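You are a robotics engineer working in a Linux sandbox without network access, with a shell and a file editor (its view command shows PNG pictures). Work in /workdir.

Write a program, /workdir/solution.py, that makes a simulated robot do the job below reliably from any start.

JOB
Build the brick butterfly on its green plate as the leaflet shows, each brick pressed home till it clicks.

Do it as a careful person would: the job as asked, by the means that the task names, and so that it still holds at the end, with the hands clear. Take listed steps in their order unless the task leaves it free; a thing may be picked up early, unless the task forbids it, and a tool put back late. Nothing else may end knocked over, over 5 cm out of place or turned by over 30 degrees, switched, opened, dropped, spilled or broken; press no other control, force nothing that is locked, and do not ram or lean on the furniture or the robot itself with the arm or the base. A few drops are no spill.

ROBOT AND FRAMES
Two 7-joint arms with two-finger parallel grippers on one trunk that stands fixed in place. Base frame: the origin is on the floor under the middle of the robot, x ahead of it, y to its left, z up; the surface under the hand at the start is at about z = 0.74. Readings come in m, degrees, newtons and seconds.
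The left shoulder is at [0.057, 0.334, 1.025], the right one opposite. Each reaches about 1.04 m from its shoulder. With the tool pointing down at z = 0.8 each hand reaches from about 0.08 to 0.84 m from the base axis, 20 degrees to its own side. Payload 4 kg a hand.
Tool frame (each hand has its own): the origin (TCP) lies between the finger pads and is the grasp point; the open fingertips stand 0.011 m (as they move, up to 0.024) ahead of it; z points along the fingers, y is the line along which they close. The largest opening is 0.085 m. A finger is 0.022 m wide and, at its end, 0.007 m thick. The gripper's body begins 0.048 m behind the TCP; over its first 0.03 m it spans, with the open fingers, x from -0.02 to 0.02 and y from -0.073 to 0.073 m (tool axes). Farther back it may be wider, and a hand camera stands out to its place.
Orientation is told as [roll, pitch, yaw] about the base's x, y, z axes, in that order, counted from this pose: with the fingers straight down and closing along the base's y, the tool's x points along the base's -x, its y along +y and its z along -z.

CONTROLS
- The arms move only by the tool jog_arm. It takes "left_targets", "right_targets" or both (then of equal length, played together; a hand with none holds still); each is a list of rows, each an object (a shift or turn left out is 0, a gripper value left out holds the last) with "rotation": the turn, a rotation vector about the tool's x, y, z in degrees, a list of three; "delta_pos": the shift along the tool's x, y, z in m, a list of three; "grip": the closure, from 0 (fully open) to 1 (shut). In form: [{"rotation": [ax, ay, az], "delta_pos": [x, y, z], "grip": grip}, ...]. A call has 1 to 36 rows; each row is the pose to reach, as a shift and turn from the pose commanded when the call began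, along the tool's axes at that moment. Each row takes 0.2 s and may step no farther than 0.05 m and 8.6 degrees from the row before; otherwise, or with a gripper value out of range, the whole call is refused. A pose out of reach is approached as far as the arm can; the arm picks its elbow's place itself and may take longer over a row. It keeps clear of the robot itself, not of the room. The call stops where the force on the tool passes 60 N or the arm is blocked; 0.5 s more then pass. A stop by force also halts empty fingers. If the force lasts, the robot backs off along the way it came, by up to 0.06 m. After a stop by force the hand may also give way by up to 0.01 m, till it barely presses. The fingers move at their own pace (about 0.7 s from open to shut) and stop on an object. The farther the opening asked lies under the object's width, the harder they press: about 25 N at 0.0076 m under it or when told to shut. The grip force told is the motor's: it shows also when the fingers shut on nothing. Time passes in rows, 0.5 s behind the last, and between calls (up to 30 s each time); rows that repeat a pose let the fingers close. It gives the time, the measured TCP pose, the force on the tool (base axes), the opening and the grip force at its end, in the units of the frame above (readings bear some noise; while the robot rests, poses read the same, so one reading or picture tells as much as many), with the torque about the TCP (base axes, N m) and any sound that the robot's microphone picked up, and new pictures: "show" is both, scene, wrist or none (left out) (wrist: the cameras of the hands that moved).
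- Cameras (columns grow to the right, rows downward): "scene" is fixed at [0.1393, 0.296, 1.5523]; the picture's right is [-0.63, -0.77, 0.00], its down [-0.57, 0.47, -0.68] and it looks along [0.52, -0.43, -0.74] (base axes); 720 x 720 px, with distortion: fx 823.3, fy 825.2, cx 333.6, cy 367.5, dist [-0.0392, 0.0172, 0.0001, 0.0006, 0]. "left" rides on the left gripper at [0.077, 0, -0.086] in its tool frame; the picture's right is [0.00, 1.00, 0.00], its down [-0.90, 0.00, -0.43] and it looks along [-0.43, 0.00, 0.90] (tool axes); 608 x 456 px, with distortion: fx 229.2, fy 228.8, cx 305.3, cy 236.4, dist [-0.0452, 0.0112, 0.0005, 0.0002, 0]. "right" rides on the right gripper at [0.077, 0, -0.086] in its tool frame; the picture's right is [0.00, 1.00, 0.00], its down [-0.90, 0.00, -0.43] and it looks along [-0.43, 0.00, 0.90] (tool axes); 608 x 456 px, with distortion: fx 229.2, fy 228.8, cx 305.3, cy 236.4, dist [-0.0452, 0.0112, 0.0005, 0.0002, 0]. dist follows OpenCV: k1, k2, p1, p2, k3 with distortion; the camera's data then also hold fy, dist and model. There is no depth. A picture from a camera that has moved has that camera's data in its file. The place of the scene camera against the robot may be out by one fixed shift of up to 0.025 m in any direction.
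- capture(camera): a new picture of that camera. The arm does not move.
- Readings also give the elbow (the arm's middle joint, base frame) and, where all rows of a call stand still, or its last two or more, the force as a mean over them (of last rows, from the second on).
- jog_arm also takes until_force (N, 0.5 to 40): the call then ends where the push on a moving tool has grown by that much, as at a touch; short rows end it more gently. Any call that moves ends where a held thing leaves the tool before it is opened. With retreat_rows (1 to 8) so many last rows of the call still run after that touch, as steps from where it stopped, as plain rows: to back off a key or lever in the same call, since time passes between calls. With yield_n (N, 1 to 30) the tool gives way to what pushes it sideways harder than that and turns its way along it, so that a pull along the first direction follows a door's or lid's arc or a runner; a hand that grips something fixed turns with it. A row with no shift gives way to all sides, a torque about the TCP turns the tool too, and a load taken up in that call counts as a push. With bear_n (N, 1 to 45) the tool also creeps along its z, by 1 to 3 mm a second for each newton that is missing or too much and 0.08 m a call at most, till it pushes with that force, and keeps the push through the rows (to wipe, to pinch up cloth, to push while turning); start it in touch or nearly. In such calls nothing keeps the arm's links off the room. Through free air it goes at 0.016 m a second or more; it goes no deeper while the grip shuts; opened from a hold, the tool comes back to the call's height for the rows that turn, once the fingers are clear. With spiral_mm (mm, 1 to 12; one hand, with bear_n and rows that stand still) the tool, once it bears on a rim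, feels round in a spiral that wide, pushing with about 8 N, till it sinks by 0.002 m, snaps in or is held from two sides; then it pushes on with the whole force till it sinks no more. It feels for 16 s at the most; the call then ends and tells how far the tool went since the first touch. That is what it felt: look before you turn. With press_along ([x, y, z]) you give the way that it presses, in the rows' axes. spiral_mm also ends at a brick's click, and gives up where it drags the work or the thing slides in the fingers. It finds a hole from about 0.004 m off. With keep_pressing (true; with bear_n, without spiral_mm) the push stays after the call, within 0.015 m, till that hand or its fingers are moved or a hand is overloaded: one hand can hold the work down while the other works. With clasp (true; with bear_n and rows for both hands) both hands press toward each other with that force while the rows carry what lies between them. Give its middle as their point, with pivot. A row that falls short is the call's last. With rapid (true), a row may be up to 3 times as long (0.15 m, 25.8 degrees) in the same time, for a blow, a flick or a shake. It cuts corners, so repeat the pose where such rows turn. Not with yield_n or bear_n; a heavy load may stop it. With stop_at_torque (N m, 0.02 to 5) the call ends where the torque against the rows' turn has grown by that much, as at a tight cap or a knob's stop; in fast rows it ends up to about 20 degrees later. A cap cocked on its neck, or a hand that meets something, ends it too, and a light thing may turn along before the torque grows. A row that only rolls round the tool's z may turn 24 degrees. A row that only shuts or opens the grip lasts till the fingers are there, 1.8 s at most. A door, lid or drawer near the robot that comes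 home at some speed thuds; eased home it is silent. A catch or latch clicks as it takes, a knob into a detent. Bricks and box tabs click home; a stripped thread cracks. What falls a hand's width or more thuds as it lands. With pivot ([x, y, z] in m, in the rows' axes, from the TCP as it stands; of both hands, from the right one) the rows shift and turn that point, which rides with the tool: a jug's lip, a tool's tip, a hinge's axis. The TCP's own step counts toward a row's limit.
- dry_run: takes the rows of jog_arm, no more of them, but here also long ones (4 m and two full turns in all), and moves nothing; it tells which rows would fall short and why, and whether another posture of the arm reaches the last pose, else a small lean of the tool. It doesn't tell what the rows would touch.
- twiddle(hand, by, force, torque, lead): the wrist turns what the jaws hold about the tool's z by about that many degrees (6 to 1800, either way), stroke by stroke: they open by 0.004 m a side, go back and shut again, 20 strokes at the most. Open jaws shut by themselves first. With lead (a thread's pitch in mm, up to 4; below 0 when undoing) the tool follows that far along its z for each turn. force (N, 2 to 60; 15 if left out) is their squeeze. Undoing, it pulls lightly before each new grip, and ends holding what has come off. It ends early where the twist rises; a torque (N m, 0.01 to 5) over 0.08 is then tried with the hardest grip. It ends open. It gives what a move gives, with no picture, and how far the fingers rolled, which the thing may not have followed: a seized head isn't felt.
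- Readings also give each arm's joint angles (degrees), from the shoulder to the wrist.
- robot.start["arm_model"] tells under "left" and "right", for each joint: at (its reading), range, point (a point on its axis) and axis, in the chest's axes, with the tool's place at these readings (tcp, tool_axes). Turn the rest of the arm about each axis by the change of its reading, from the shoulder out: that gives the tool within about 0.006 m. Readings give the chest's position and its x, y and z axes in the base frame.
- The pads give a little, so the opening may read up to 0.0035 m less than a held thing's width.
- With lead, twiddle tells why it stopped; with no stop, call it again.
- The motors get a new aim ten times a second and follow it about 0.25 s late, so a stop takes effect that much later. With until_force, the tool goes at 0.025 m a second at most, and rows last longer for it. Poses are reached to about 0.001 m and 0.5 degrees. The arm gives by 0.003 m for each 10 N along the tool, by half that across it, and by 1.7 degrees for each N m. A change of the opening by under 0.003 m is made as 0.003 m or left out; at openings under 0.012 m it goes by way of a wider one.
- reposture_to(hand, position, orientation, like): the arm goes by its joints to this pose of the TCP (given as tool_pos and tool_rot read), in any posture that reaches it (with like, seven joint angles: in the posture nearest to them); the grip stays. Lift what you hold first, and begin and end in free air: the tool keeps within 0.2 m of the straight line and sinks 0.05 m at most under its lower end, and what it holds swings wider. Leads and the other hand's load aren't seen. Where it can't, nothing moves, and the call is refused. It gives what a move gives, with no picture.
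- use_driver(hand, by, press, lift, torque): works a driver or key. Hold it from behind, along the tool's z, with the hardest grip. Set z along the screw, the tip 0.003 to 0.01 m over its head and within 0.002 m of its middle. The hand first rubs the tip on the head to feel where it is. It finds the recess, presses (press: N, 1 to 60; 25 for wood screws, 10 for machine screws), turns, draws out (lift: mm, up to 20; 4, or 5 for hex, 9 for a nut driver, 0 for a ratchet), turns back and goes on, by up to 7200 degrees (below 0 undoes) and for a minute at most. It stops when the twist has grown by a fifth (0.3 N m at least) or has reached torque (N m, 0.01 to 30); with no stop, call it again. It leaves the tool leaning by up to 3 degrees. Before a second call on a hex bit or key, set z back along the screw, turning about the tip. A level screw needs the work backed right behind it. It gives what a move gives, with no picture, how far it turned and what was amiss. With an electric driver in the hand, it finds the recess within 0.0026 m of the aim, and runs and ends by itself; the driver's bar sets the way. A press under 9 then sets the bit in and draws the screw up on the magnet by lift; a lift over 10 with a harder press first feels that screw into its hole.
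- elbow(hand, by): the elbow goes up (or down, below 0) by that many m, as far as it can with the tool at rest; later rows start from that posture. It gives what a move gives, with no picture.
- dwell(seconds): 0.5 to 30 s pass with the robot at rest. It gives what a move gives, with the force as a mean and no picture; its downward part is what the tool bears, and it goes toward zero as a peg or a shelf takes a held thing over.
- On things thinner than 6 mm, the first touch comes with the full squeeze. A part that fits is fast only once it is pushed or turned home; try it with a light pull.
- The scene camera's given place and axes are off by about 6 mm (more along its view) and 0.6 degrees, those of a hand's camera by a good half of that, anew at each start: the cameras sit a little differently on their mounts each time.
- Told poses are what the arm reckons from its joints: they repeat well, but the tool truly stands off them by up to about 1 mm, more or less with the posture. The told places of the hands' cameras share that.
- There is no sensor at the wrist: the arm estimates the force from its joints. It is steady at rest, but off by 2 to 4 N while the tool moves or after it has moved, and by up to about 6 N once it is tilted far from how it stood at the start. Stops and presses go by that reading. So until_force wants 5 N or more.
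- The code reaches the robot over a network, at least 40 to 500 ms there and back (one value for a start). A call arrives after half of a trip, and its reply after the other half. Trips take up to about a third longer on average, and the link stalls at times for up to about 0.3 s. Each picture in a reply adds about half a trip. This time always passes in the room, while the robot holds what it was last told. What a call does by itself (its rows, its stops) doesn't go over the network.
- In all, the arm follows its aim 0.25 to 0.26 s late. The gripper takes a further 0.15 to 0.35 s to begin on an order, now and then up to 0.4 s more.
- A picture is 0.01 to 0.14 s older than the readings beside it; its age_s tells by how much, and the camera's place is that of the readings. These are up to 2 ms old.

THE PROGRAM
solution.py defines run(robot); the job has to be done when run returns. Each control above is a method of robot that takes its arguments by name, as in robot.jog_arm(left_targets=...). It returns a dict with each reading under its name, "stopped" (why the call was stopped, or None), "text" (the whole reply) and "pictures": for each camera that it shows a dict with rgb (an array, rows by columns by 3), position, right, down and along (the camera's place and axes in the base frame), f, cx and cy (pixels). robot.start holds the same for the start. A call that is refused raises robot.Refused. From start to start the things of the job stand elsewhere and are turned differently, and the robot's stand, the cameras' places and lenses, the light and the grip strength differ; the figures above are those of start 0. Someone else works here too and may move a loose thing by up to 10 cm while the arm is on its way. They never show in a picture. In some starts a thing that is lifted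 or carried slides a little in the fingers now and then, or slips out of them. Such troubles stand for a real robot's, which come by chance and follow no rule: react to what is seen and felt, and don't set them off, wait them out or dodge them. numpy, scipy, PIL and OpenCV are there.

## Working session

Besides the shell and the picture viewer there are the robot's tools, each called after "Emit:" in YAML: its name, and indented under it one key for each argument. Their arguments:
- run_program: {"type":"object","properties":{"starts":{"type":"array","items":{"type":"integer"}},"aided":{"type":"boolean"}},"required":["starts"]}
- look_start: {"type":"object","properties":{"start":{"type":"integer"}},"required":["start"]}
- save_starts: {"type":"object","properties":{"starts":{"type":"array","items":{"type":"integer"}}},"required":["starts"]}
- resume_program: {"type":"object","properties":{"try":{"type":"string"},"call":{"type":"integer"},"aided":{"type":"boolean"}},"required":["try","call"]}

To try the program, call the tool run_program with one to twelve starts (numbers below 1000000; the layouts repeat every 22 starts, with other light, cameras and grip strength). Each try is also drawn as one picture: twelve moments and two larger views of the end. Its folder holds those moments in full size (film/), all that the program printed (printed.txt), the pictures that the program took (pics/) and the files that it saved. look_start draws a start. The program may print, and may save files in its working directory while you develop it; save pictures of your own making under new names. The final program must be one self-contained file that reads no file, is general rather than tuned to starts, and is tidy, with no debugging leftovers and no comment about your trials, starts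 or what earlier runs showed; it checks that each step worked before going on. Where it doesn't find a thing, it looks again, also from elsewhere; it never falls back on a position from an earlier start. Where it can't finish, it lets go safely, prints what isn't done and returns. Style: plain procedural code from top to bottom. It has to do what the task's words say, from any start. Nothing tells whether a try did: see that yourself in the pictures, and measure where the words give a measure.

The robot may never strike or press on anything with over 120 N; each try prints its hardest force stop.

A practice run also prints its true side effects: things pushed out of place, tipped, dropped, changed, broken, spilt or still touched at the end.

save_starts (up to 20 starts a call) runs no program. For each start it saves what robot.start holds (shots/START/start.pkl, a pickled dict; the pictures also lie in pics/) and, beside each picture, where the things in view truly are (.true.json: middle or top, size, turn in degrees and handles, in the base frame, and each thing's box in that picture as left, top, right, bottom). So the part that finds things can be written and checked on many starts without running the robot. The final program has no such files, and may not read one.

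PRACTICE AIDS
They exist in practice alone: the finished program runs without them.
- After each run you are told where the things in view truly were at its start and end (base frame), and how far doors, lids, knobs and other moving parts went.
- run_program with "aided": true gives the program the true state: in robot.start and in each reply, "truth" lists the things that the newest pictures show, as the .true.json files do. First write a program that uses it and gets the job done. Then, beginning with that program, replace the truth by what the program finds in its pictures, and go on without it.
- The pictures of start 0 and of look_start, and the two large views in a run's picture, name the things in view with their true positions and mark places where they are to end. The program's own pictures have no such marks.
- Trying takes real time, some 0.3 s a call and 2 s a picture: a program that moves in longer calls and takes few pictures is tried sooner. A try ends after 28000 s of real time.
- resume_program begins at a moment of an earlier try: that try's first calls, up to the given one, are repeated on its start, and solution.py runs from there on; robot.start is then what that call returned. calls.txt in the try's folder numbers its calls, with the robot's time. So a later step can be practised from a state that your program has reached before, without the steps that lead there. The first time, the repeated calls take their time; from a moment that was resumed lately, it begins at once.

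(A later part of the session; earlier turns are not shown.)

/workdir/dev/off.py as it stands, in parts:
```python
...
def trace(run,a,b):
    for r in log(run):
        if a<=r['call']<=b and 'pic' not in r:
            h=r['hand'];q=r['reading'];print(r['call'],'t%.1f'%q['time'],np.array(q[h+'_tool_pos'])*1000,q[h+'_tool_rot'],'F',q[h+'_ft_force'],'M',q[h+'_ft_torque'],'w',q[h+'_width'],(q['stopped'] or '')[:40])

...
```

Emit:
run_program:
  starts: [21,88,89,90,91,92,93,94,95,96,97,98]

```text
start 21: the program ran to its end; ended at 1203 s after 625 calls; force stops 0; side effects: none; picture: runs/029_start21/film.png
truly, at the start (base frame, m): green base plate middle [0.678, -0.14, 0.745], turned 57.0 degrees; black two-by-three brick middle [0.564, 0.289, 0.752], turned 134.0 degrees; black two-by-three brick middle [0.655, 0.096, 0.752], turned 39.0 degrees; purple two-by-three brick middle [0.734, 0.301, 0.752], turned 61.0 degrees; purple two-by-three brick middle [0.576, 0.095, 0.752], turned 33.0 degrees; orange two-by-two brick middle [0.868, -0.218, 0.752], turned 101.0 degrees; orange two-by-two brick middle [0.736, -0.399, 0.752], turned 97.0 degrees; purple two-by-three brick middle [0.82, -0.434, 0.752], turned -88.0 degrees; purple two-by-three brick middle [0.717, 0.182, 0.752], turned -85.0 degrees; orange two-by-two sloped brick middle [0.638, -0.391, 0.752], turned 138.0 degrees; orange two-by-two sloped brick middle [0.836, 0.083, 0.752], turned -19.0 degrees; pink two-by-two brick middle [0.674, -0.63, 0.752], turned 113.0 degrees; pink two-by-two brick middle [0.601, 0.219, 0.752], turned 38.0 degrees; black two-by-two sloped brick middle [0.538, -0.396, 0.752], turned 65.0 degrees; yellow two-by-two brick middle [0.75,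 0.058, 0.752], turned 136.0 degrees; black two-by-two brick middle [0.527, -0.142, 0.752], turned 176.0 degrees
truly, at the end (base frame, m): green base plate middle [0.651, -0.159, 0.745], turned 57.0 degrees; black two-by-three brick middle [0.631, -0.146, 0.758], turned 147.0 degrees; purple two-by-three brick middle [0.661, -0.232, 0.758], turned 57.0 degrees; purple two-by-three brick middle [0.686, -0.134, 0.758], turned 57.0 degrees; orange two-by-two brick middle [0.607, -0.168, 0.758], turned 147.0 degrees; orange two-by-two brick middle [0.641, -0.115, 0.758], turned 147.0 degrees; purple two-by-three brick middle [0.643, -0.201, 0.758], turned 57.0 degrees; purple two-by-three brick middle [0.722, -0.138, 0.758], turned -123.0 degrees; orange two-by-two sloped brick middle [0.641, -0.115, 0.777], turned 57.0 degrees; orange two-by-two sloped brick middle [0.607, -0.168, 0.777], turned -123.0 degrees; pink two-by-two brick middle [0.704, -0.136, 0.777], turned -33.0 degrees; pink two-by-two brick middle [0.652, -0.217, 0.777], turned -33.0 degrees; black two-by-two sloped brick middle [0.624, -0.142, 0.777], turned 147.0 degrees; yellow two-by-two brick middle [0.651, -0.159, 0.777], turned 57.0 degrees; white round brick middle [0.715, -0.134, 0.797], turned 42.0 degrees; white round brick middle [0.654, -0.228, 0.797], turned -121.0 degrees
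The butterfly is built.

start 88: the program ran to its end; ended at 1445 s after 712 calls; force stops 0; side effects: none; picture: runs/029_start88/film.png
truly, at the start (base frame, m): green base plate middle [0.784, -0.202, 0.745], turned -165.0 degrees; black two-by-three brick middle [0.591, -0.059, 0.752], turned 28.0 degrees; black two-by-three brick middle [0.687, -0.644, 0.752], turned 127.0 degrees; purple two-by-three brick middle [0.667, 0.04, 0.752], turned -27.0 degrees; purple two-by-three brick middle [0.802, 0.19, 0.752], turned -77.0 degrees; orange two-by-two brick middle [0.636, -0.415, 0.752], turned 95.0 degrees; orange two-by-two brick middle [0.703, -0.404, 0.752], turned -82.0 degrees; purple two-by-three brick middle [0.655, -0.493, 0.752], turned -5.0 degrees; purple two-by-three brick middle [0.53, 0.137, 0.752], turned 74.0 degrees; orange two-by-two sloped brick middle [0.551, -0.475, 0.752], turned 41.0 degrees; orange two-by-two sloped brick middle [0.781, -0.044, 0.752], turned -37.0 degrees; pink two-by-two brick middle [0.749, -0.345, 0.752], turned 111.0 degrees; pink two-by-two brick middle [0.744, 0.108, 0.752], turned 88.0 degrees; black two-by-two sloped brick middle [0.568, -0.558, 0.752], turned -23.0 degrees; yellow two-by-two brick middle [0.569, -0.339, 0.752], turned 174.0 degrees; black two-by-two brick middle [0.543, -0.256, 0.752], turned -104.0 degrees
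truly, at the end (base frame, m): green base plate middle [0.685, -0.215, 0.745], turned -161.0 degrees; black two-by-three brick middle [0.663, -0.223, 0.758], turned 19.0 degrees; purple two-by-three brick middle [0.712, -0.146, 0.758], turned -71.0 degrees; purple two-by-three brick middle [0.749, -0.252, 0.758], turned -71.0 degrees; orange two-by-two brick middle [0.644, -0.195, 0.758], turned 19.0 degrees; orange two-by-two brick middle [0.666, -0.256, 0.758], turned -161.0 degrees; purple two-by-three brick middle [0.687, -0.172, 0.758], turned -71.0 degrees; purple two-by-three brick middle [0.714, -0.247, 0.758], turned -71.0 degrees; orange two-by-two sloped brick middle [0.644, -0.195, 0.777], turned 109.0 degrees; orange two-by-two sloped brick middle [0.666, -0.256, 0.777], turned -71.0 degrees; pink two-by-two brick middle [0.699, -0.159, 0.777], turned 109.0 degrees; pink two-by-two brick middle [0.731, -0.249, 0.777], turned 109.0 degrees; black two-by-two sloped brick middle [0.655, -0.225, 0.777], turned -161.0 degrees; yellow two-by-two brick middle [0.685, -0.215, 0.777], turned -161.0 degrees; white round brick middle [0.741, -0.254, 0.797], turned 97.0 degrees; white round brick middle [0.704, -0.149, 0.797], turned 150.0 degrees
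The butterfly is built.

start 89: the program ran to its end; ended at 1256 s after 649 calls; force stops 0; side effects: none; picture: runs/029_start89/film.png
truly, at the start (base frame, m): green base plate middle [0.711, -0.193, 0.745], turned 87.0 degrees; black two-by-three brick middle [0.718, 0.258, 0.752], turned 165.0 degrees; black two-by-three brick middle [0.524, -0.116, 0.752], turned -127.0 degrees; purple two-by-three brick middle [0.735, -0.002, 0.752], turned -121.0 degrees; purple two-by-three brick middle [0.652, 0.239, 0.752], turned -85.0 degrees; orange two-by-two brick middle [0.534, -0.288, 0.752], turned -23.0 degrees; orange two-by-two brick middle [0.567, -0.533, 0.752], turned -22.0 degrees; purple two-by-three brick middle [0.652, -0.514, 0.752], turned -163.0 degrees; purple two-by-three brick middle [0.815, 0.051, 0.752], turned -71.0 degrees; orange two-by-two sloped brick middle [0.789, -0.321, 0.752], turned -178.0 degrees; orange two-by-two sloped brick middle [0.718, -0.071, 0.752], turned 145.0 degrees; pink two-by-two brick middle [0.705, -0.374, 0.752], turned -30.0 degrees; pink two-by-two brick middle [0.828, 0.125, 0.752], turned 58.0 degrees; black two-by-two sloped brick middle [0.688, -0.584, 0.752], turned -89.0 degrees; yellow two-by-two brick middle [0.625, -0.442, 0.752], turned 87.0 degrees; black two-by-two brick middle [0.54, -0.18, 0.752], turned -173.0 degrees
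truly, at the end (base frame, m): green base plate middle [0.676, -0.211, 0.745], turned 87.0 degrees; black two-by-three brick middle [0.652, -0.21, 0.758], turned 177.0 degrees; purple two-by-three brick middle [0.69, -0.251, 0.758], turned -93.0 degrees; purple two-by-three brick middle [0.726, -0.157, 0.758], turned -93.0 degrees; orange two-by-two brick middle [0.645, -0.177, 0.758], turned 87.0 degrees; orange two-by-two brick middle [0.642, -0.241, 0.758], turned 87.0 degrees; purple two-by-three brick middle [0.693, -0.172, 0.758], turned -93.0 degrees; purple two-by-three brick middle [0.721, -0.269, 0.758], turned -93.0 degrees; orange two-by-two sloped brick middle [0.642, -0.241, 0.777], turned -93.0 degrees; orange two-by-two sloped brick middle [0.645, -0.177, 0.777], turned 87.0 degrees; pink two-by-two brick middle [0.71, -0.164, 0.777], turned -3.0 degrees; pink two-by-two brick middle [0.705, -0.26, 0.777], turned 87.0 degrees; black two-by-two sloped brick middle [0.708, -0.212, 0.797], turned 177.0 degrees; yellow two-by-two brick middle [0.676, -0.211, 0.777], turned 87.0 degrees; black two-by-two brick middle [0.707, -0.212, 0.777], turned 177.0 degrees; white round brick middle [0.713, -0.269, 0.797], turned 51.0 degrees
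The butterfly is built.

start 90: the program ran to its end; ended at 1581 s after 668 calls; force stops 0; side effects: none; picture: runs/029_start90/film.png
truly, at the start (base frame, m): green base plate middle [0.702, -0.218, 0.745], turned 88.0 degrees; black two-by-three brick middle [0.684, 0.296, 0.752], turned -11.0 degrees; black two-by-three brick middle [0.593, -0.343, 0.752], turned -172.0 degrees; purple two-by-three brick middle [0.631, -0.081, 0.752], turned 115.0 degrees; purple two-by-three brick middle [0.826, 0.133, 0.752], turned 176.0 degrees; orange two-by-two brick middle [0.535, -0.298, 0.752], turned -179.0 degrees; orange two-by-two brick middle [0.699, -0.468, 0.752], turned -57.0 degrees; purple two-by-three brick middle [0.792, -0.466, 0.752], turned -93.0 degrees; purple two-by-three brick middle [0.622, 0.008, 0.752], turned -129.0 degrees; orange two-by-two sloped brick middle [0.57, -0.239, 0.752], turned 129.0 degrees; orange two-by-two sloped brick middle [0.519, 0.288, 0.752], turned 105.0 degrees; pink two-by-two brick middle [0.549, -0.416, 0.752], turned -111.0 degrees; pink two-by-two brick middle [0.55, -0.138, 0.752], turned 113.0 degrees; black two-by-two sloped brick middle [0.609, -0.503, 0.752], turned 175.0 degrees; yellow two-by-two brick middle [0.845, -0.333, 0.752], turned 65.0 degrees; black two-by-two brick middle [0.836, -0.135, 0.752], turned 57.0 degrees
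truly, at the end (base frame, m): green base plate middle [0.677, -0.221, 0.745], turned 89.0 degrees; black two-by-three brick middle [0.653, -0.22, 0.758], turned -1.0 degrees; purple two-by-three brick middle [0.693, -0.181, 0.758], turned -91.0 degrees; orange two-by-two brick middle [0.645, -0.188, 0.758], turned -91.0 degrees; orange two-by-two brick middle [0.644, -0.252, 0.758], turned 89.0 degrees; purple two-by-three brick middle [0.726, -0.166, 0.758], turned -91.0 degrees; purple two-by-three brick middle [0.692, -0.261, 0.758], turned -91.0 degrees; orange two-by-two sloped brick middle [0.645, -0.188, 0.777], turned 89.0 degrees; orange two-by-two sloped brick middle [0.644, -0.252, 0.777], turned -91.0 degrees; pink two-by-two brick middle [0.71, -0.173, 0.777], turned -91.0 degrees; pink two-by-two brick middle [0.708, -0.269, 0.777], turned 89.0 degrees; black two-by-two sloped brick middle [0.645, -0.22, 0.777], turned 179.0 degrees; yellow two-by-two brick middle [0.677, -0.221, 0.777], turned 89.0 degrees; black two-by-two brick middle [0.709, -0.221, 0.777], turned -1.0 degrees; white round brick middle [0.716, -0.277, 0.797], turned 69.0 degrees; white round brick middle [0.718, -0.165, 0.797], turned -90.0 degrees
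The butterfly is built.

start 91: the program ran to its end; ended at 1415 s after 729 calls; force stops 0; side effects: none; picture: runs/029_start91/film.png
truly, at the start (base frame, m): green base plate middle [0.703, -0.27, 0.745], turned -86.0 degrees; black two-by-three brick middle [0.751, 0.077, 0.752], turned -114.0 degrees; black two-by-three brick middle [0.565, -0.22, 0.752], turned 148.0 degrees; purple two-by-three brick middle [0.682, 0.006, 0.752], turned 156.0 degrees; purple two-by-three brick middle [0.657, 0.073, 0.752], turned -103.0 degrees; orange two-by-two brick middle [0.744, -0.613, 0.752], turned 53.0 degrees; orange two-by-two brick middle [0.649, -0.609, 0.752], turned 105.0 degrees; purple two-by-three brick middle [0.568, -0.496, 0.752], turned -155.0 degrees; purple two-by-three brick middle [0.542, -0.03, 0.752], turned -126.0 degrees; orange two-by-two sloped brick middle [0.61, -0.432, 0.752], turned 89.0 degrees; orange two-by-two sloped brick middle [0.711, 0.221, 0.752], turned -134.0 degrees; pink two-by-two brick middle [0.587, -0.594, 0.752], turned -50.0 degrees; pink two-by-two brick middle [0.661, -0.05, 0.752], turned 92.0 degrees; black two-by-two sloped brick middle [0.558, -0.338, 0.752], turned -17.0 degrees; yellow two-by-two brick middle [0.678, -0.545, 0.752], turned 51.0 degrees; black two-by-two brick middle [0.632, 0.176, 0.752], turned -162.0 degrees
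truly, at the end (base frame, m): green base plate middle [0.709, -0.269, 0.745], turned -85.0 degrees; black two-by-three brick middle [0.685, -0.271, 0.758], turned -175.0 degrees; purple two-by-three brick middle [0.752, -0.209, 0.758], turned 95.0 degrees; orange two-by-two brick middle [0.68, -0.304, 0.758], turned 5.0 degrees; orange two-by-two brick middle [0.674, -0.24, 0.758], turned -175.0 degrees; purple two-by-three brick middle [0.722, -0.228, 0.758], turned -85.0 degrees; purple two-by-three brick middle [0.729, -0.307, 0.758], turned 95.0 degrees; orange two-by-two sloped brick middle [0.675, -0.24, 0.777], turned 95.0 degrees; orange two-by-two sloped brick middle [0.68, -0.303, 0.777], turned -85.0 degrees; pink two-by-two brick middle [0.737, -0.218, 0.777], turned 5.0 degrees; pink two-by-two brick middle [0.745, -0.314, 0.777], turned 95.0 degrees; black two-by-two sloped brick middle [0.677, -0.272, 0.777], turned -175.0 degrees; yellow two-by-two brick middle [0.709, -0.269, 0.777], turned 95.0 degrees; black two-by-two brick middle [0.741, -0.266, 0.777], turned -175.0 degrees; white round brick middle [0.754, -0.321, 0.797], turned -173.0 degrees; white round brick middle [0.744, -0.209, 0.797], turned 11.0 degrees
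The butterfly is built.

start 92: the program ran to its end; ended at 1098 s after 587 calls; force stops 0; side effects: none; picture: runs/029_start92/film.png
truly, at the start (base frame, m): green base plate middle [0.747, -0.302, 0.745], turned -35.0 degrees; black two-by-three brick middle [0.614, 0.045, 0.752], turned -18.0 degrees; black two-by-three brick middle [0.596, -0.257, 0.752], turned -3.0 degrees; purple two-by-three brick middle [0.58, 0.127, 0.752], turned 63.0 degrees; purple two-by-three brick middle [0.801, 0.119, 0.752], turned -117.0 degrees; orange two-by-two brick middle [0.716, -0.506, 0.752], turned 157.0 degrees; orange two-by-two brick middle [0.558, -0.31, 0.752], turned -9.0 degrees; purple two-by-three brick middle [0.571, -0.467, 0.752], turned -54.0 degrees; purple two-by-three brick middle [0.801, -0.118, 0.752], turned -128.0 degrees; orange two-by-two sloped brick middle [0.561, -0.382, 0.752], turned -121.0 degrees; orange two-by-two sloped brick middle [0.547, -0.186, 0.752], turned -87.0 degrees; pink two-by-two brick middle [0.562, -0.639, 0.752], turned 5.0 degrees; pink two-by-two brick middle [0.585, 0.202, 0.752], turned 109.0 degrees; black two-by-two sloped brick middle [0.637, -0.503, 0.752], turned 12.0 degrees; yellow two-by-two brick middle [0.79, -0.478, 0.752], turned -81.0 degrees; black two-by-two brick middle [0.727, -0.096, 0.752], turned 41.0 degrees
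truly, at the end (base frame, m): green base plate middle [0.669, -0.3, 0.745], turned -34.0 degrees; purple two-by-three brick middle [0.66, -0.342, 0.758], turned 56.0 degrees; purple two-by-three brick middle [0.677, -0.373, 0.758], turned -124.0 degrees; orange two-by-two brick middle [0.625, -0.308, 0.758], turned -124.0 degrees; purple two-by-three brick middle [0.705, -0.276, 0.758], turned 56.0 degrees; purple two-by-three brick middle [0.74, -0.28, 0.758], turned -124.0 degrees; orange two-by-two sloped brick middle [0.66, -0.255, 0.777], turned 56.0 degrees; orange two-by-two sloped brick middle [0.625, -0.308, 0.777], turned -124.0 degrees; pink two-by-two brick middle [0.722, -0.278, 0.777], turned -34.0 degrees; pink two-by-two brick middle [0.668, -0.357, 0.777], turned 56.0 degrees; black two-by-two sloped brick middle [0.643, -0.282, 0.777], turned 146.0 degrees; yellow two-by-two brick middle [0.669, -0.3, 0.777], turned -124.0 degrees; black two-by-two brick middle [0.695, -0.318, 0.777], turned -34.0 degrees; white round brick middle [0.733, -0.276, 0.797], turned 150.0 degrees; white round brick middle [0.671, -0.369, 0.797], turned -118.0 degrees; black two-by-two sloped brick middle [0.696, -0.318, 0.797], turned 146.0 degrees
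The butterfly is built.

start 93: the program ran to its end; ended at 1156 s after 598 calls; force stops 0; side effects: none; picture: runs/029_start93/film.png
truly, at the start (base frame, m): green base plate middle [0.759, -0.181, 0.745], turned 171.0 degrees; black two-by-three brick middle [0.706, 0.037, 0.752], turned -180.0 degrees; black two-by-three brick middle [0.832, -0.425, 0.752], turned 88.0 degrees; purple two-by-three brick middle [0.671, 0.179, 0.752], turned -79.0 degrees; purple two-by-three brick middle [0.737, 0.277, 0.752], turned -127.0 degrees; orange two-by-two brick middle [0.66, -0.673, 0.752], turned 109.0 degrees; orange two-by-two brick middle [0.788, -0.353, 0.752], turned -133.0 degrees; purple two-by-three brick middle [0.721, -0.582, 0.752], turned 97.0 degrees; purple two-by-three brick middle [0.561, 0.05, 0.752], turned 54.0 degrees; orange two-by-two sloped brick middle [0.64, -0.485, 0.752], turned -171.0 degrees; orange two-by-two sloped brick middle [0.686, -0.033, 0.752], turned 58.0 degrees; pink two-by-two brick middle [0.603, -0.327, 0.752], turned 90.0 degrees; pink two-by-two brick middle [0.609, 0.144, 0.752], turned -81.0 degrees; black two-by-two sloped brick middle [0.554, -0.227, 0.752], turned -177.0 degrees; yellow two-by-two brick middle [0.58, -0.165, 0.752], turned 113.0 degrees; black two-by-two brick middle [0.807, 0.08, 0.752], turned 35.0 degrees
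truly, at the end (base frame, m): green base plate middle [0.673, -0.219, 0.745], turned 172.0 degrees; black two-by-three brick middle [0.649, -0.216, 0.758], turned 172.0 degrees; purple two-by-three brick middle [0.729, -0.171, 0.758], turned -98.0 degrees; orange two-by-two brick middle [0.646, -0.183, 0.758], turned 172.0 degrees; orange two-by-two brick middle [0.637, -0.246, 0.758], turned -98.0 degrees; purple two-by-three brick middle [0.683, -0.261, 0.758], turned -98.0 degrees; purple two-by-three brick middle [0.695, -0.182, 0.758], turned 82.0 degrees; orange two-by-two sloped brick middle [0.646, -0.183, 0.777], turned 82.0 degrees; orange two-by-two sloped brick middle [0.637, -0.246, 0.777], turned -98.0 degrees; pink two-by-two brick middle [0.712, -0.176, 0.777], turned -8.0 degrees; pink two-by-two brick middle [0.698, -0.271, 0.777], turned 172.0 degrees; black two-by-two sloped brick middle [0.642, -0.215, 0.777], turned 172.0 degrees; yellow two-by-two brick middle [0.673, -0.219, 0.777], turned 82.0 degrees; black two-by-two brick middle [0.705, -0.224, 0.777], turned -8.0 degrees; white round brick middle [0.721, -0.17, 0.797], turned -13.0 degrees; white round brick middle [0.705, -0.281, 0.797], turned -132.0 degrees
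The butterfly is built.

start 94: the program ran to its end; ended at 1256 s after 638 calls; force stops 0; side effects: none; picture: runs/029_start94/film.png
truly, at the start (base frame, m): green base plate middle [0.787, -0.267, 0.745], turned -23.0 degrees; black two-by-three brick middle [0.701, 0.09, 0.752], turned 136.0 degrees; black two-by-three brick middle [0.612, -0.325, 0.752], turned -81.0 degrees; purple two-by-three brick middle [0.607, 0.117, 0.752], turned -45.0 degrees; purple two-by-three brick middle [0.767, 0.17, 0.752], turned 135.0 degrees; orange two-by-two brick middle [0.598, -0.451, 0.752], turned 22.0 degrees; orange two-by-two brick middle [0.75, -0.422, 0.752], turned 90.0 degrees; purple two-by-three brick middle [0.6, -0.673, 0.752], turned 62.0 degrees; purple two-by-three brick middle [0.637, -0.177, 0.752], turned -60.0 degrees; orange two-by-two sloped brick middle [0.561, -0.125, 0.752], turned 162.0 degrees; orange two-by-two sloped brick middle [0.661, 0.236, 0.752], turned 110.0 degrees; pink two-by-two brick middle [0.788, -0.574, 0.752], turned -4.0 degrees; pink two-by-two brick middle [0.55, 0.04, 0.752], turned -6.0 degrees; black two-by-two sloped brick middle [0.648, -0.584, 0.752], turned 22.0 degrees; yellow two-by-two brick middle [0.75, -0.489, 0.752], turned 72.0 degrees; black two-by-two brick middle [0.576, 0.232, 0.752], turned 126.0 degrees
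truly, at the end (base frame, m): green base plate middle [0.669, -0.266, 0.745], turned -23.0 degrees; black two-by-three brick middle [0.647, -0.257, 0.758], turned 157.0 degrees; purple two-by-three brick middle [0.735, -0.233, 0.758], turned -113.0 degrees; purple two-by-three brick middle [0.691, -0.336, 0.758], turned 67.0 degrees; orange two-by-two brick middle [0.652, -0.224, 0.758], turned 67.0 degrees; orange two-by-two brick middle [0.627, -0.284, 0.758], turned 157.0 degrees; purple two-by-three brick middle [0.668, -0.309, 0.758], turned 67.0 degrees; purple two-by-three brick middle [0.699, -0.236, 0.758], turned 67.0 degrees; orange two-by-two sloped brick middle [0.652, -0.224, 0.777], turned 68.0 degrees; orange two-by-two sloped brick middle [0.627, -0.284, 0.777], turned -113.0 degrees; pink two-by-two brick middle [0.68, -0.323, 0.777], turned -23.0 degrees; pink two-by-two brick middle [0.717, -0.234, 0.777], turned -23.0 degrees; black two-by-two sloped brick middle [0.698, -0.279, 0.797], turned 158.0 degrees; yellow two-by-two brick middle [0.669, -0.266, 0.777], turned 67.0 degrees; black two-by-two brick middle [0.698, -0.279, 0.777], turned 67.0 degrees; white round brick middle [0.727, -0.23, 0.797], turned -129.0 degrees
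The butterfly is built.

start 95: the program ran to its end; ended at 1211 s after 588 calls; force stops 0; side effects: none; picture: runs/029_start95/film.png
truly, at the start (base frame, m): green base plate middle [0.761, -0.176, 0.745], turned 86.0 degrees; black two-by-three brick middle [0.62, -0.106, 0.752], turned 159.0 degrees; black two-by-three brick middle [0.803, -0.404, 0.752], turned 100.0 degrees; purple two-by-three brick middle [0.846, 0.11, 0.752], turned -137.0 degrees; purple two-by-three brick middle [0.571, 0.028, 0.752], turned -103.0 degrees; orange two-by-two brick middle [0.658, -0.661, 0.752], turned 160.0 degrees; orange two-by-two brick middle [0.574, -0.601, 0.752], turned 20.0 degrees; purple two-by-three brick middle [0.675, -0.496, 0.752], turned -114.0 degrees; purple two-by-three brick middle [0.663, 0.089, 0.752], turned -31.0 degrees; orange two-by-two sloped brick middle [0.542, -0.231, 0.752], turned -41.0 degrees; orange two-by-two sloped brick middle [0.677, 0.246, 0.752], turned 32.0 degrees; pink two-by-two brick middle [0.611, -0.288, 0.752], turned 141.0 degrees; pink two-by-two brick middle [0.601, -0.223, 0.752], turned 127.0 degrees; black two-by-two sloped brick middle [0.543, -0.294, 0.752], turned -164.0 degrees; yellow two-by-two brick middle [0.605, -0.345, 0.752], turned -84.0 degrees; black two-by-two brick middle [0.574, 0.114, 0.752], turned -134.0 degrees
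truly, at the end (base frame, m): green base plate middle [0.673, -0.214, 0.745], turned 87.0 degrees; black two-by-three brick middle [0.649, -0.213, 0.758], turned 177.0 degrees; purple two-by-three brick middle [0.691, -0.175, 0.758], turned -92.0 degrees; orange two-by-two brick middle [0.64, -0.245, 0.758], turned -93.0 degrees; orange two-by-two brick middle [0.643, -0.181, 0.758], turned 177.0 degrees; purple two-by-three brick middle [0.687, -0.255, 0.758], turned -93.0 degrees; purple two-by-three brick middle [0.724, -0.16, 0.758], turned -93.0 degrees; orange two-by-two sloped brick middle [0.642, -0.181, 0.777], turned 87.0 degrees; orange two-by-two sloped brick middle [0.64, -0.245, 0.777], turned -93.0 degrees; pink two-by-two brick middle [0.703, -0.264, 0.777], turned 88.0 degrees; pink two-by-two brick middle [0.707, -0.168, 0.777], turned 87.0 degrees; black two-by-two sloped brick middle [0.641, -0.213, 0.777], turned 177.0 degrees; yellow two-by-two brick middle [0.673, -0.214, 0.777], turned -92.0 degrees; black two-by-two brick middle [0.705, -0.216, 0.777], turned 177.0 degrees; white round brick middle [0.71, -0.272, 0.797], turned 141.0 degrees; white round brick middle [0.716, -0.16, 0.797], turned 162.0 degrees
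The butterfly is built.

start 96: the program ran to its end; ended at 1593 s after 822 calls; force stops 0; side effects: none; picture: runs/029_start96/film.png
truly, at the start (base frame, m): green base plate middle [0.743, -0.171, 0.745], turned 8.0 degrees; black two-by-three brick middle [0.641, 0.07, 0.752], turned -1.0 degrees; black two-by-three brick middle [0.73, -0.413, 0.752], turned -17.0 degrees; purple two-by-three brick middle [0.578, -0.079, 0.752], turned -56.0 degrees; purple two-by-three brick middle [0.746, 0.166, 0.752], turned -92.0 degrees; orange two-by-two brick middle [0.571, -0.313, 0.752], turned 2.0 degrees; orange two-by-two brick middle [0.669, -0.474, 0.752], turned 143.0 degrees; purple two-by-three brick middle [0.577, -0.383, 0.752], turned -94.0 degrees; purple two-by-three brick middle [0.543, 0.188, 0.752], turned 38.0 degrees; orange two-by-two sloped brick middle [0.687, -0.61, 0.752], turned -70.0 degrees; orange two-by-two sloped brick middle [0.537, 0.063, 0.752], turned -99.0 degrees; pink two-by-two brick middle [0.566, -0.468, 0.752], turned -124.0 degrees; pink two-by-two brick middle [0.739, -0.044, 0.752], turned 2.0 degrees; black two-by-two sloped brick middle [0.591, -0.53, 0.752], turned 30.0 degrees; yellow two-by-two brick middle [0.553, -0.223, 0.752], turned -128.0 degrees; black two-by-two brick middle [0.879, 0.019, 0.752], turned 174.0 degrees
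truly, at the end (base frame, m): green base plate middle [0.677, -0.191, 0.745], turned 8.0 degrees; black two-by-three brick middle [0.653, -0.194, 0.758], turned 8.0 degrees; purple two-by-three brick middle [0.699, -0.228, 0.758], turned 98.0 degrees; orange two-by-two brick middle [0.641, -0.164, 0.758], turned 99.0 degrees; orange two-by-two brick middle [0.65, -0.227, 0.758], turned -82.0 degrees; purple two-by-three brick middle [0.687, -0.149, 0.758], turned 98.0 degrees; purple two-by-three brick middle [0.716, -0.128, 0.758], turned 98.0 degrees; orange two-by-two sloped brick middle [0.65, -0.227, 0.777], turned -82.0 degrees; orange two-by-two sloped brick middle [0.641, -0.164, 0.777], turned 99.0 degrees; pink two-by-two brick middle [0.702, -0.138, 0.777], turned -172.0 degrees; pink two-by-two brick middle [0.716, -0.233, 0.777], turned 9.0 degrees; black two-by-two sloped brick middle [0.645, -0.195, 0.777], turned -172.0 degrees; yellow two-by-two brick middle [0.677, -0.19, 0.777], turned -172.0 degrees; black two-by-two brick middle [0.709, -0.186, 0.777], turned -81.0 degrees; white round brick middle [0.708, -0.129, 0.797], turned 26.0 degrees; white round brick middle [0.725, -0.24, 0.797], turned 17.0 degrees
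The butterfly is built.

start 97: the program ran to its end; ended at 667 s after 318 calls; force stops 0; side effects: flutter on the floor; flutter on the floor; flutter on the floor; flutter on the floor; picture: runs/029_start97/film.png
truly, at the start (base frame, m): green base plate middle [0.747, -0.193, 0.745], turned 94.0 degrees; black two-by-three brick middle [0.78, 0.254, 0.752], turned 23.0 degrees; black two-by-three brick middle [0.6, -0.432, 0.752], turned -16.0 degrees; purple two-by-three brick middle [0.56, -0.191, 0.752], turned -179.0 degrees; purple two-by-three brick middle [0.843, 0.146, 0.752], turned 148.0 degrees; orange two-by-two brick middle [0.814, -0.366, 0.752], turned -50.0 degrees; orange two-by-two brick middle [0.73, -0.604, 0.752], turned -114.0 degrees; purple two-by-three brick middle [0.598, -0.5, 0.752], turned 19.0 degrees; purple two-by-three brick middle [0.714, 0.171, 0.752], turned -107.0 degrees; orange two-by-two sloped brick middle [0.584, -0.25, 0.752], turned 65.0 degrees; orange two-by-two sloped brick middle [0.742, 0.088, 0.752], turned 164.0 degrees; pink two-by-two brick middle [0.724, -0.378, 0.752], turned -117.0 degrees; pink two-by-two brick middle [0.587, 0.177, 0.752], turned 172.0 degrees; black two-by-two sloped brick middle [0.698, -0.436, 0.752], turned 170.0 degrees; yellow two-by-two brick middle [0.574, -0.574, 0.752], turned 82.0 degrees; black two-by-two brick middle [0.583, 0.096, 0.752], turned 85.0 degrees
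truly, at the end (base frame, m): green base plate middle [0.28, -0.2, 0.026], turned 138.0 degrees; purple two-by-three brick middle [0.843, 0.146, 0.752], turned 148.0 degrees; orange two-by-two brick middle [0.814, -0.366, 0.752], turned -50.0 degrees; orange two-by-two brick middle [0.73, -0.604, 0.752], turned -114.0 degrees; purple two-by-three brick middle [0.598, -0.5, 0.752], turned 19.0 degrees; purple two-by-three brick middle [0.714, 0.171, 0.752], turned -107.0 degrees; orange two-by-two sloped brick middle [0.528, -0.35, 0.752], turned 14.0 degrees; orange two-by-two sloped brick middle [0.742, 0.088, 0.752], turned 164.0 degrees; pink two-by-two brick middle [0.724, -0.378, 0.752], turned -117.0 degrees; pink two-by-two brick middle [0.587, 0.177, 0.752], turned 172.0 degrees; black two-by-two sloped brick middle [0.698, -0.436, 0.752], turned 170.0 degrees; yellow two-by-two brick middle [0.574, -0.574, 0.752], turned 82.0 degrees; black two-by-two brick middle [0.583, 0.096, 0.752], turned 85.0 degrees; white round brick middle [0.644, -0.079, 0.752], turned -10.0 degrees; white round brick middle [0.617, 0.034, 0.752], turned -82.0 degrees; black two-by-two sloped brick middle [0.789, -0.615, 0.752], turned 149.0 degrees
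Not done: 18 bricks are still missing, because the plate or a brick can't be found.

start 98: the program ran to its end; ended at 1494 s after 670 calls; force stops 0; side effects: none; picture: runs/029_start98/film.png
truly, at the start (base frame, m): green base plate middle [0.742, -0.084, 0.745], turned -106.0 degrees; black two-by-three brick middle [0.855, 0.068, 0.752], turned 24.0 degrees; black two-by-three brick middle [0.619, -0.272, 0.752], turned -95.0 degrees; purple two-by-three brick middle [0.556, 0.101, 0.752], turned 71.0 degrees; purple two-by-three brick middle [0.848, 0.207, 0.752], turned -15.0 degrees; orange two-by-two brick middle [0.68, -0.552, 0.752], turned -142.0 degrees; orange two-by-two brick middle [0.877, -0.269, 0.752], turned -1.0 degrees; purple two-by-three brick middle [0.774, -0.425, 0.752], turned 11.0 degrees; purple two-by-three brick middle [0.709, 0.094, 0.752], turned 68.0 degrees; orange two-by-two sloped brick middle [0.605, -0.072, 0.752], turned 175.0 degrees; orange two-by-two sloped brick middle [0.756, 0.302, 0.752], turned -71.0 degrees; pink two-by-two brick middle [0.682, -0.491, 0.752], turned -45.0 degrees; pink two-by-two brick middle [0.575, 0.194, 0.752], turned 80.0 degrees; black two-by-two sloped brick middle [0.522, -0.316, 0.752], turned 169.0 degrees; yellow two-by-two brick middle [0.71, -0.281, 0.752], turned -87.0 degrees; black two-by-two brick middle [0.655, 0.311, 0.752], turned 126.0 degrees
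truly, at the end (base frame, m): green base plate middle [0.612, -0.08, 0.745], turned -102.0 degrees; black two-by-three brick middle [0.588, -0.075, 0.758], turned -12.0 degrees; black two-by-three brick middle [0.635, -0.085, 0.758], turned 168.0 degrees; purple two-by-three brick middle [0.636, -0.045, 0.758], turned 78.0 degrees; purple two-by-three brick middle [0.646, -0.145, 0.758], turned -102.0 degrees; orange two-by-two brick middle [0.587, -0.042, 0.758], turned -102.0 degrees; orange two-by-two brick middle [0.573, -0.105, 0.758], turned 78.0 degrees; purple two-by-three brick middle [0.619, -0.123, 0.758], turned 78.0 degrees; purple two-by-three brick middle [0.67, -0.036, 0.758], turned 78.0 degrees; orange two-by-two sloped brick middle [0.587, -0.042, 0.777], turned 78.0 degrees; orange two-by-two sloped brick middle [0.573, -0.105, 0.777], turned -102.0 degrees; pink two-by-two brick middle [0.653, -0.04, 0.777], turned -12.0 degrees; pink two-by-two brick middle [0.633, -0.134, 0.777], turned -13.0 degrees; black two-by-two sloped brick middle [0.58, -0.073, 0.777], turned 168.0 degrees; yellow two-by-two brick middle [0.612, -0.08, 0.777], turned -102.0 degrees; black two-by-two brick middle [0.643, -0.087, 0.777], turned -12.0 degrees
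The butterfly is built.
```

```bash
cd /workdir; cut -c1-200 runs/029_start97/out.txt | grep -v "stage\|identify" | head -90
```

```text
[26 t53]   plate [ 746.52 -191.13  742.56   -0.1     0.23    4.37] share 0.97 wrong 0
[26 t53] survey 20 front 0.500 wall -0.797 red 579,285 pink 722,-377 orange 744,89 red 659,263 purple 598,-497 purple 559,-189 orange 730,-603 orange 582,-250 pink 589,178 orange 814,-364 purple 715,1
[28 t63] touch 0.0
[31 t69]   plate [ 746.03 -193.54  742.7    -0.02    0.17    4.36] share 0.95 wrong 0
[33 t75]   plate [ 746.89 -191.35  742.44   -0.09    0.24    4.4 ] share 0.99 wrong 0
[35 t79]   plate [ 747.29 -191.54  742.79    0.03    0.11    4.41] share 1.00 wrong 0
[37 t85]   plate [ 749.18 -192.67  742.58    0.      0.03    4.39] share 0.95 wrong 0
[37 t85] calibration right [ 1.89 -0.92  2.35] [ 0.09 -0.06  0.2 ] worst 0.5259610998961964
[37 t85] ===== 0 black 2x3
[37 t85] clear the way [-0.06 -0.06] 1
[39 t90] clear the way [-0.06 -0.06] 1
[39 t90] ferry orange slope [ 0.58 -0.25]  ('right', '-0', '0.048 0.01')
[42 t100]   pick right [ 584.37 -250.58  765.82  180.      0.     65.45] short -0.8 width 0.0317 of 0.0315 39.2
[45 t107]   put down [ 551.   -318.3   765.    180.      0.      1.99] lean -0 short 0.4
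[49 t114]   plate [ 748.   -193.2   740.29   -0.04    0.09    4.2 ] share 0.97 wrong 0
[55 t130]   plate [ 687.03 -252.54  740.39   -0.04    0.09    4.47] share 0.98 wrong 0
[62 t145]   pick right [ 600.18 -431.46  771.52  180.      0.    -16.43] short -0.4 width 0.0317 of 0.0315 39.2
[65 t151]   held free [ 0.45  0.13 -0.65] [ 0.08 -1.12 -0.  ] 0.85 firm [ 0.43  0.13 31.13] [-0.02 -0.09  0.01] 0.84
[65 t151]   plate [ 686.92 -252.48  740.24   -0.05    0.08    4.5 ] share 0.94 wrong 0
[68 t154]   held free [ 0.54  0.3  -0.6 ] [ 0.09 -1.08 -0.07] 0.86 firm [ 0.28  0.29 31.12] [-0.03 -0.1   0.09] 0.88
[68 t154]   plate [ 686.81 -252.72  740.26   -0.06    0.09    4.51] share 0.97 wrong 0
[73 t164]   PRESS 2x3 [0. 0.] off [ 0.02 -0.16] h 0.5 CLICK
[74 t165] result None
[77 t171]   plate [ 687.12 -252.52  740.56   -0.04    0.09    4.65] share 0.96 wrong 0
[77 t171] ===== 1 black 2x3
[87 t202]   plate [ 688.75 -254.6   740.17    0.02   -0.09    4.88] share 0.96 wrong 0
[87 t202] calibration left [-0.85  2.42  0.16] [-0.05  0.08  0.22] worst 0.12114986890141397
[89 t209] ferry black 2x3 [0.78 0.25]  ('left', '15', '0.048 1.15')
[92 t216]   pick left [776.09 253.15 767.88 180.   -15.    23.  ] short -0.6 width 0.0317 of 0.0315 38.1
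[95 t225]   put down [548.75  20.47 767.3  180.   -15.   -50.85] lean 15 short 0.7
[103 t245]   pick right [550.7   16.38 771.52 180.     0.   -50.66] short -0.3 width 0.0317 of 0.0315 38.4
[106 t252]   held free [ 0.5   0.29 -0.01] [ 0.06 -0.91  0.02] 0.87 firm [-0.19  0.29 31.2 ] [-0.01 -0.13 -0.  ] 0.91
[106 t252]   plate [ 686.8  -252.74  739.93   -0.06    0.06    4.67] share 0.98 wrong 0
[109 t256]   held free [ 1.07  0.13 -0.73] [ 0.02 -1.52  0.04] 0.79 firm [ 0.18  0.16 31.14] [-0.   -0.1  -0.05] 0.84
[109 t256]   plate [ 686.88 -252.6   740.09   -0.05    0.06    4.67] share 0.97 wrong 0
[114 t266]   PRESS 2x3 [0. 0.] off [-0.26  0.21] h 0.2 CLICK
[115 t267] result None
[118 t272]   plate [ 687.64 -252.42  740.36   -0.03    0.12    4.62] share 0.96 wrong 0
[118 t272] ===== 2 purple 2x3
[125 t287]   pick right [ 560.59 -191.17  771.52  180.      0.      1.13] short 0.4 width 0.0317 of 0.0315 38.2
[128 t292]   held free [-0.18 -0.6   1.37] [-0.04  0.29 -0.04] 0.92 firm [-0.99  0.62 31.63] [-0.02 -0.17  0.19] 0.85
[128 t292]   plate [ 687.42 -252.06  740.33    0.01    0.06    4.61] share 0.95 wrong 0
[131 t297]   held free [-0.57 -0.02  1.52] [-0.    0.23 -0.04] 0.91 firm [-1.56  0.09 31.65] [-0.01 -0.19  0.1 ] 0.82
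[131 t297]   plate [ 687.22 -252.26  740.27    0.      0.06    4.66] share 0.96 wrong 0
[137 t309]   PRESS 2x3 [0. 0.] off [0.16 0.2 ] h 3.2 miss
[139 t310]   held free [-0.56 -0.31  1.34] [-0.01  0.36 -0.03] 0.88 firm [-1.29  0.32 31.64] [-0.01 -0.14  0.06] 0.90
[139 t310]   plate [ 687.57 -252.14  740.29    0.03    0.07    4.62] share 0.93 wrong 0
[142 t313]   held free [-0.39 -0.28  1.47] [-0.01  0.3  -0.03] 0.88 firm [-1.31  0.3  31.66] [-0.01 -0.18  0.08] 0.84
[142 t313]   plate [ 687.64 -252.08  740.4     0.02    0.03    4.66] share 0.97 wrong 0
[148 t325]   PRESS 2x3 [0. 0.] off [0.44 0.09] h 3.1 miss
[150 t326]   held free [-0.71 -0.46  1.15] [-0.02  0.36 -0.01] 0.90 firm [-1.33  0.45 31.64] [-0.01 -0.16  0.14] 0.86
[150 t326]   plate [ 687.62 -252.37  740.12    0.01    0.08    4.59] share 0.95 wrong 0
[153 t330]   held free [-0.46 -0.09  1.3 ] [0.01 0.37 0.  ] 0.93 firm [-1.17  0.11 31.62] [-0.   -0.17  0.11] 0.88
[153 t330]   plate [ 687.51 -252.3   740.24    0.02    0.03    4.62] share 0.96 wrong 0
[159 t341]   PRESS 2x3 [0.6 0. ] off [-0.14 -0.34] h 3.2 miss
[162 t345]   plate [ 687.65 -252.23  740.27    0.06    0.09    4.57] share 0.96 wrong 0
[169 t361]   ON TOP 3.8 -1
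[175 t369]   held free [-0.16 -0.43 -0.5 ] [-0.09  0.02  0.04] 0.90 firm [ 0.12  0.41 32.04] [-0.03  0.04 -0.  ] 0.87
[175 t369]   plate [ 690.84 -254.8   739.68    0.14    0.02    4.72] share 0.28 wrong 0
[175 t369] result moved
[177 t376]     ! right stopped in row 15 (right hand): the held thing left the tool; the commanded pose is now the measured one off 6.0
[179 t377]   plate [ 615.8  -234.    740.22    0.06    0.04  109.09] share 0.90 wrong 6
[179 t377]   plate [ 630.91 -228.75  740.17    0.06    0.08  109.09] share 0.72 wrong 19
[181 t382]   plate [ 616.18 -234.25  740.41   -0.02    0.04  109.09] share 0.90 wrong 6
[183 t386]   plate [ 615.96 -234.01  740.35    0.07   -0.05  109.1 ] share 0.90 wrong 6
[185 t393]   put down [ 567.   -398.3   771.9   180.      0.     -7.06] lean 0 short 0.0
[214 t451]   plate [ 616.2  -234.21  740.21    0.11    0.01  109.1 ] share 0.92 wrong 0
[214 t451] survey 17 front 0.496 wall -0.801 orange 537,-328 pink 725,-377 red 576,284 orange 742,89 red 656,265 purple 599,-499 orange 730,-605 pink 585,178 orange 816,-365 purple 714,173 black 579,9
[222 t466]   search plate [ 663.2  -232.21  762.  ] 0.87
[230 t480]   study purple ['2x3'] [ 663.2  -232.21  762.  ] 4
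[230 t480]   make out purple | 2x3 [ 659. -236.  761.] up [-0.    0.01  1.  ] sc 68.1 sh 0.83 | 2x3 [ 659. -236.  761.] up [-0.    0.01  1.  ] sc 68.1 sh 0.83
[230 t480] clear the way [0. 0.] 1
[230 t480] ferry purple 2x3 [ 0.66 -0.24] TIPPED ('right', '-0', '0.048 0.43')
[233 t492]   pick right [ 658.63 -236.35  778.91  180.      0.     19.1 ] short -0.2 width 0.0317 of 0.0317 38.0
[236 t499]   put down [ 611.02 -399.19  769.84  180.      0.06   -6.67] lean -0 short 23.8
[240 t507]   put down [ 691.02 -519.19  769.84  180.      0.06  -16.29] lean -0 short 26.3
[244 t515]   put down [ 531.02 -447.19  769.84  180.      0.06  -13.4 ] lean -0 short 19.1
[248 t525]   put down [531.02 -95.18 769.84 180.     0.06  26.89] lean -0 short 8.6
[252 t534]     ! right heard: thud, thud, thud off 1.6
```

View /workdir/runs/029_start97/film.png

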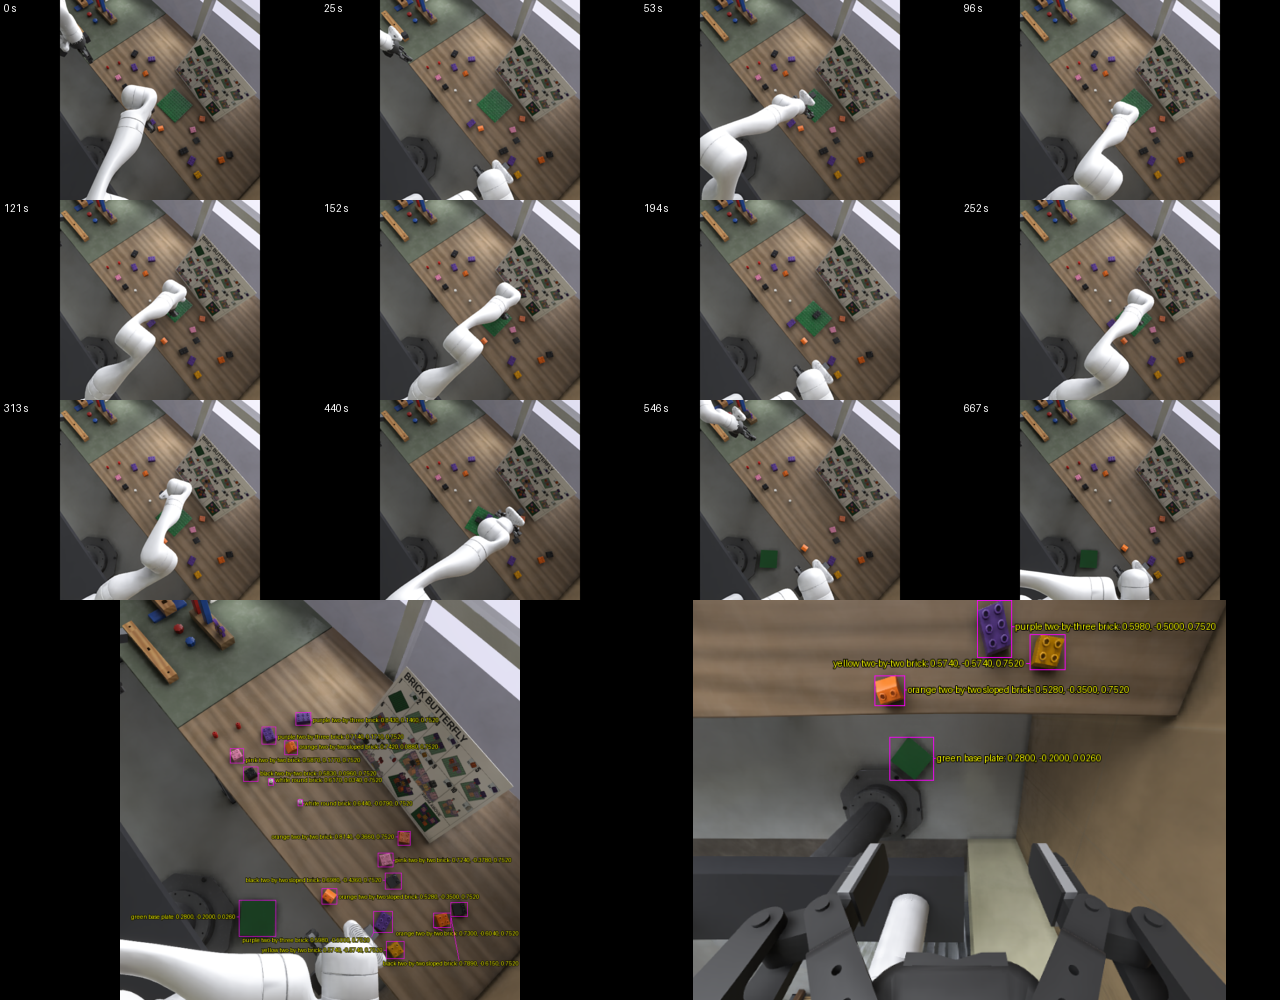

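```bash
cd /workdir/dev && grep "stage" ../runs/029_start97/out.txt | cut -c1-120 | sed -n '5,30p'; python -c "
from off import *
trace('029_start97',157,177)"; cat v1.py; python v1.py 029_start97 139,153,162,175 703,-212,760
```

```text
[134 t302]     stage 2 h 3.2 F [0.8 0.8 7.3] xy [-0.3   0.34] r 0.65 -1
[135 t305]     stage 18 h 3.2 F [-1.3  0.9 20.3] xy [-0.    0.34] r 0.65 -1
[136 t306]     stage 24 h 3.2 F [-1.9 -0.  25.4] xy [0.1  0.44] r 0.65 -1
[145 t319]     stage 2 h 3.1 F [0.4 0.9 7.1] xy [-0.43  0.33] r 0.65 -1
[146 t321]     stage 18 h 3.1 F [-2.4  0.2 20. ] xy [-0.43  0.33] r 0.65 -1
[147 t323]     stage 24 h 3.1 F [-1.5  0.2 24.9] xy [-0.43  0.33] r 0.65 -1
[156 t335]     stage 2 h 3.2 F [ 3.  -0.9  7.3] xy [ 0.26 -0.26] r 0.65 -1
[157 t338]     stage 18 h 3.2 F [ 0.5 -1.4 20.4] xy [ 0.16 -0.26] r 0.65 -1
[158 t339]     stage 24 h 3.2 F [ 0.  -0.9 25.6] xy [ 0.16 -0.26] r 0.65 -1
[164 t351]     stage 2 h 4.1 F [ 0.8 -0.9  7.8] xy [-0.16  0.11] r 0.65 -1
[165 t353]     stage 18 h 3.9 F [-2.6 -1.4 21.3] xy [-0.26  0.11] r 0.65 -1
[166 t355]     stage 24 h 3.9 F [-2.8 -1.6 25.9] xy [-0.26  0.11] r 0.65 -1
[167 t356]     stage 30 h 3.8 F [-5.2 -1.7 31.7] xy [-0.16  0.11] r 0.65 -1
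[168 t358]     stage 36 h 3.8 F [-3.8 -1.9 35. ] xy [-0.16  0.11] r 0.65 -1
157 t338.0 [ 700.8 -210.2  781.5] [0.2, 0.1, -85.6] F [0.8, -1.3, 20.4] M [-0.04, 0.46, -0.02] w 0.0317 
158 t339.5 [ 700.8 -210.2  781.5] [0.3, 0.1, -85.6] F [0.2, -0.9, 25.6] M [-0.05, 0.57, -0.04] w 0.0317 
159 t341.9 [ 700.7 -210.1  781.5] [0.0, 0.1, -85.1] F [1.7, -0.7, 1.9] M [0.0, 0.18, -0.03] w 0.0317 
160 t343.4 [ 700.7 -210.1  781.5] [0.0, 0.1, -85.1] F [1.7, -0.7, 1.4] M [0.02, 0.15, -0.03] w 0.0352 
161 t345.5 [ 700.7 -210.9  808.1] [0.0, 0.1, -85.1] F [2.8, -0.6, -0.3] M [0.26, 0.33, -0.19] w 0.0352 
163 t348.7 [ 701.  -211.   805.8] [0.0, 0.1, -85.1] F [1.8, -0.9, 0.1] M [0.25, 0.15, -0.09] w 0.0 
164 t351.2 [ 700.3 -211.   797.7] [0.2, 0.1, -85.1] F [1.0, -0.7, 7.8] M [0.21, 0.16, 0.01] w 0.0 
165 t353.6 [ 700.2 -211.   797.5] [0.5, 0.1, -85.2] F [-2.3, -1.9, 21.3] M [0.21, 0.27, 0.01] w 0.0 
166 t355.1 [ 700.2 -211.   797.5] [0.8, 0.1, -85.2] F [-2.4, -2.1, 25.9] M [0.19, 0.29, 0.01] w 0.0 
167 t356.6 [ 700.3 -211.   797.4] [0.8, 0.1, -85.2] F [-4.8, -2.7, 31.7] M [0.18, 0.33, 0.01] w 0.0 
168 t358.1 [ 700.3 -211.   797.4] [1.1, 0.1, -85.2] F [-3.4, -2.6, 35.0] M [0.17, 0.36, -0.05] w 0.0 
169 t361.1 [ 700.1 -211.4  796.9] [0.0, 0.1, -85.1] F [1.7, -0.4, 1.3] M [0.09, 0.18, -0.03] w 0.0 
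170 t362.6 [ 700.9 -210.9  808.3] [0.0, 0.1, -85.1] F [0.8, 0.6, -0.4] M [-0.05, -0.07, -0.32] w 0.0 
171 t364.5 [ 700.  -210.2  807.7] [0.0, 0.1, -85.2] F [1.4, 0.4, -0.2] M [-0.03, 0.02, -0.21] w 0.0367 
172 t366.6 [ 700.4 -210.4  781.8] [0.0, 0.0, -85.1] F [1.3, 0.0, 1.4] M [-0.03, 0.02, 0.06] w 0.0367 
173 t368.2 [ 700.4 -210.4  782. ] [0.0, 0.1, -85.6] F [1.4, -0.2, 1.0] M [0.04, -0.01, 0.02] w 0.0317 
174 t369.7 [ 700.1 -210.1  787.9] [0.0, 0.1, -85.7] F [1.0, -0.7, -1.2] M [0.34, -0.03, -0.11] w 0.0317 
176 t372.4 [ 700.3 -210.2  818.2] [0.0, 0.1, -85.6] F [1.8, -0.4, -2.5] M [0.1, 0.18, -0.24] w 0.0317 
177 t376.3 [ 608.3 -250.4  869.7] [0.4, 23.6, -174.7] F [0.9, -1.6, -0.4] M [0.34, 0.06, -0.23] w 0.0 stopped in row 15 (right hand): the held
from off import *
import sys
run=sys.argv[1];calls=[int(c) for c in sys.argv[2].split(',')];p=np.array(sys.argv[3].split(','),float)/1000
sh=shots(run);ims=[]
for c in sh:
    if not calls[0]<=c<=calls[-1]: continue
    s,v=load(sh[c]);u,w=project(v,p).astype(int);h=70
    u=np.clip(u,h,608-h);w=np.clip(w,h,456-h)
    im=draw(v,sh[c]['marks'][-1:] if len(sys.argv)>4 else [],3,(u-h,w-h,u+h,w+h))
    lab=cv2.resize(PAL[v.labels][w-h:w+h,u-h:u+h],None,fx=3,fy=3,interpolation=cv2.INTER_NEAREST)
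    ims.append(np.vstack([im,lab]));print(c,show(v.T))
montage(ims,4)
139 [ 695.5  -132.82  871.88  154.57    0.07    4.78]
142 [ 695.3  -130.92  870.88  154.57    0.04    4.8 ]
150 [ 695.2  -133.12  872.08  154.56    0.03    4.77]
153 [ 695.8  -131.54  870.88  154.57    0.05    4.28]
162 [ 696.3  -134.62  892.48  154.63   -0.03    4.71]
175 [ 696.5  -133.53  872.68  154.72   -0.03    4.21]
```

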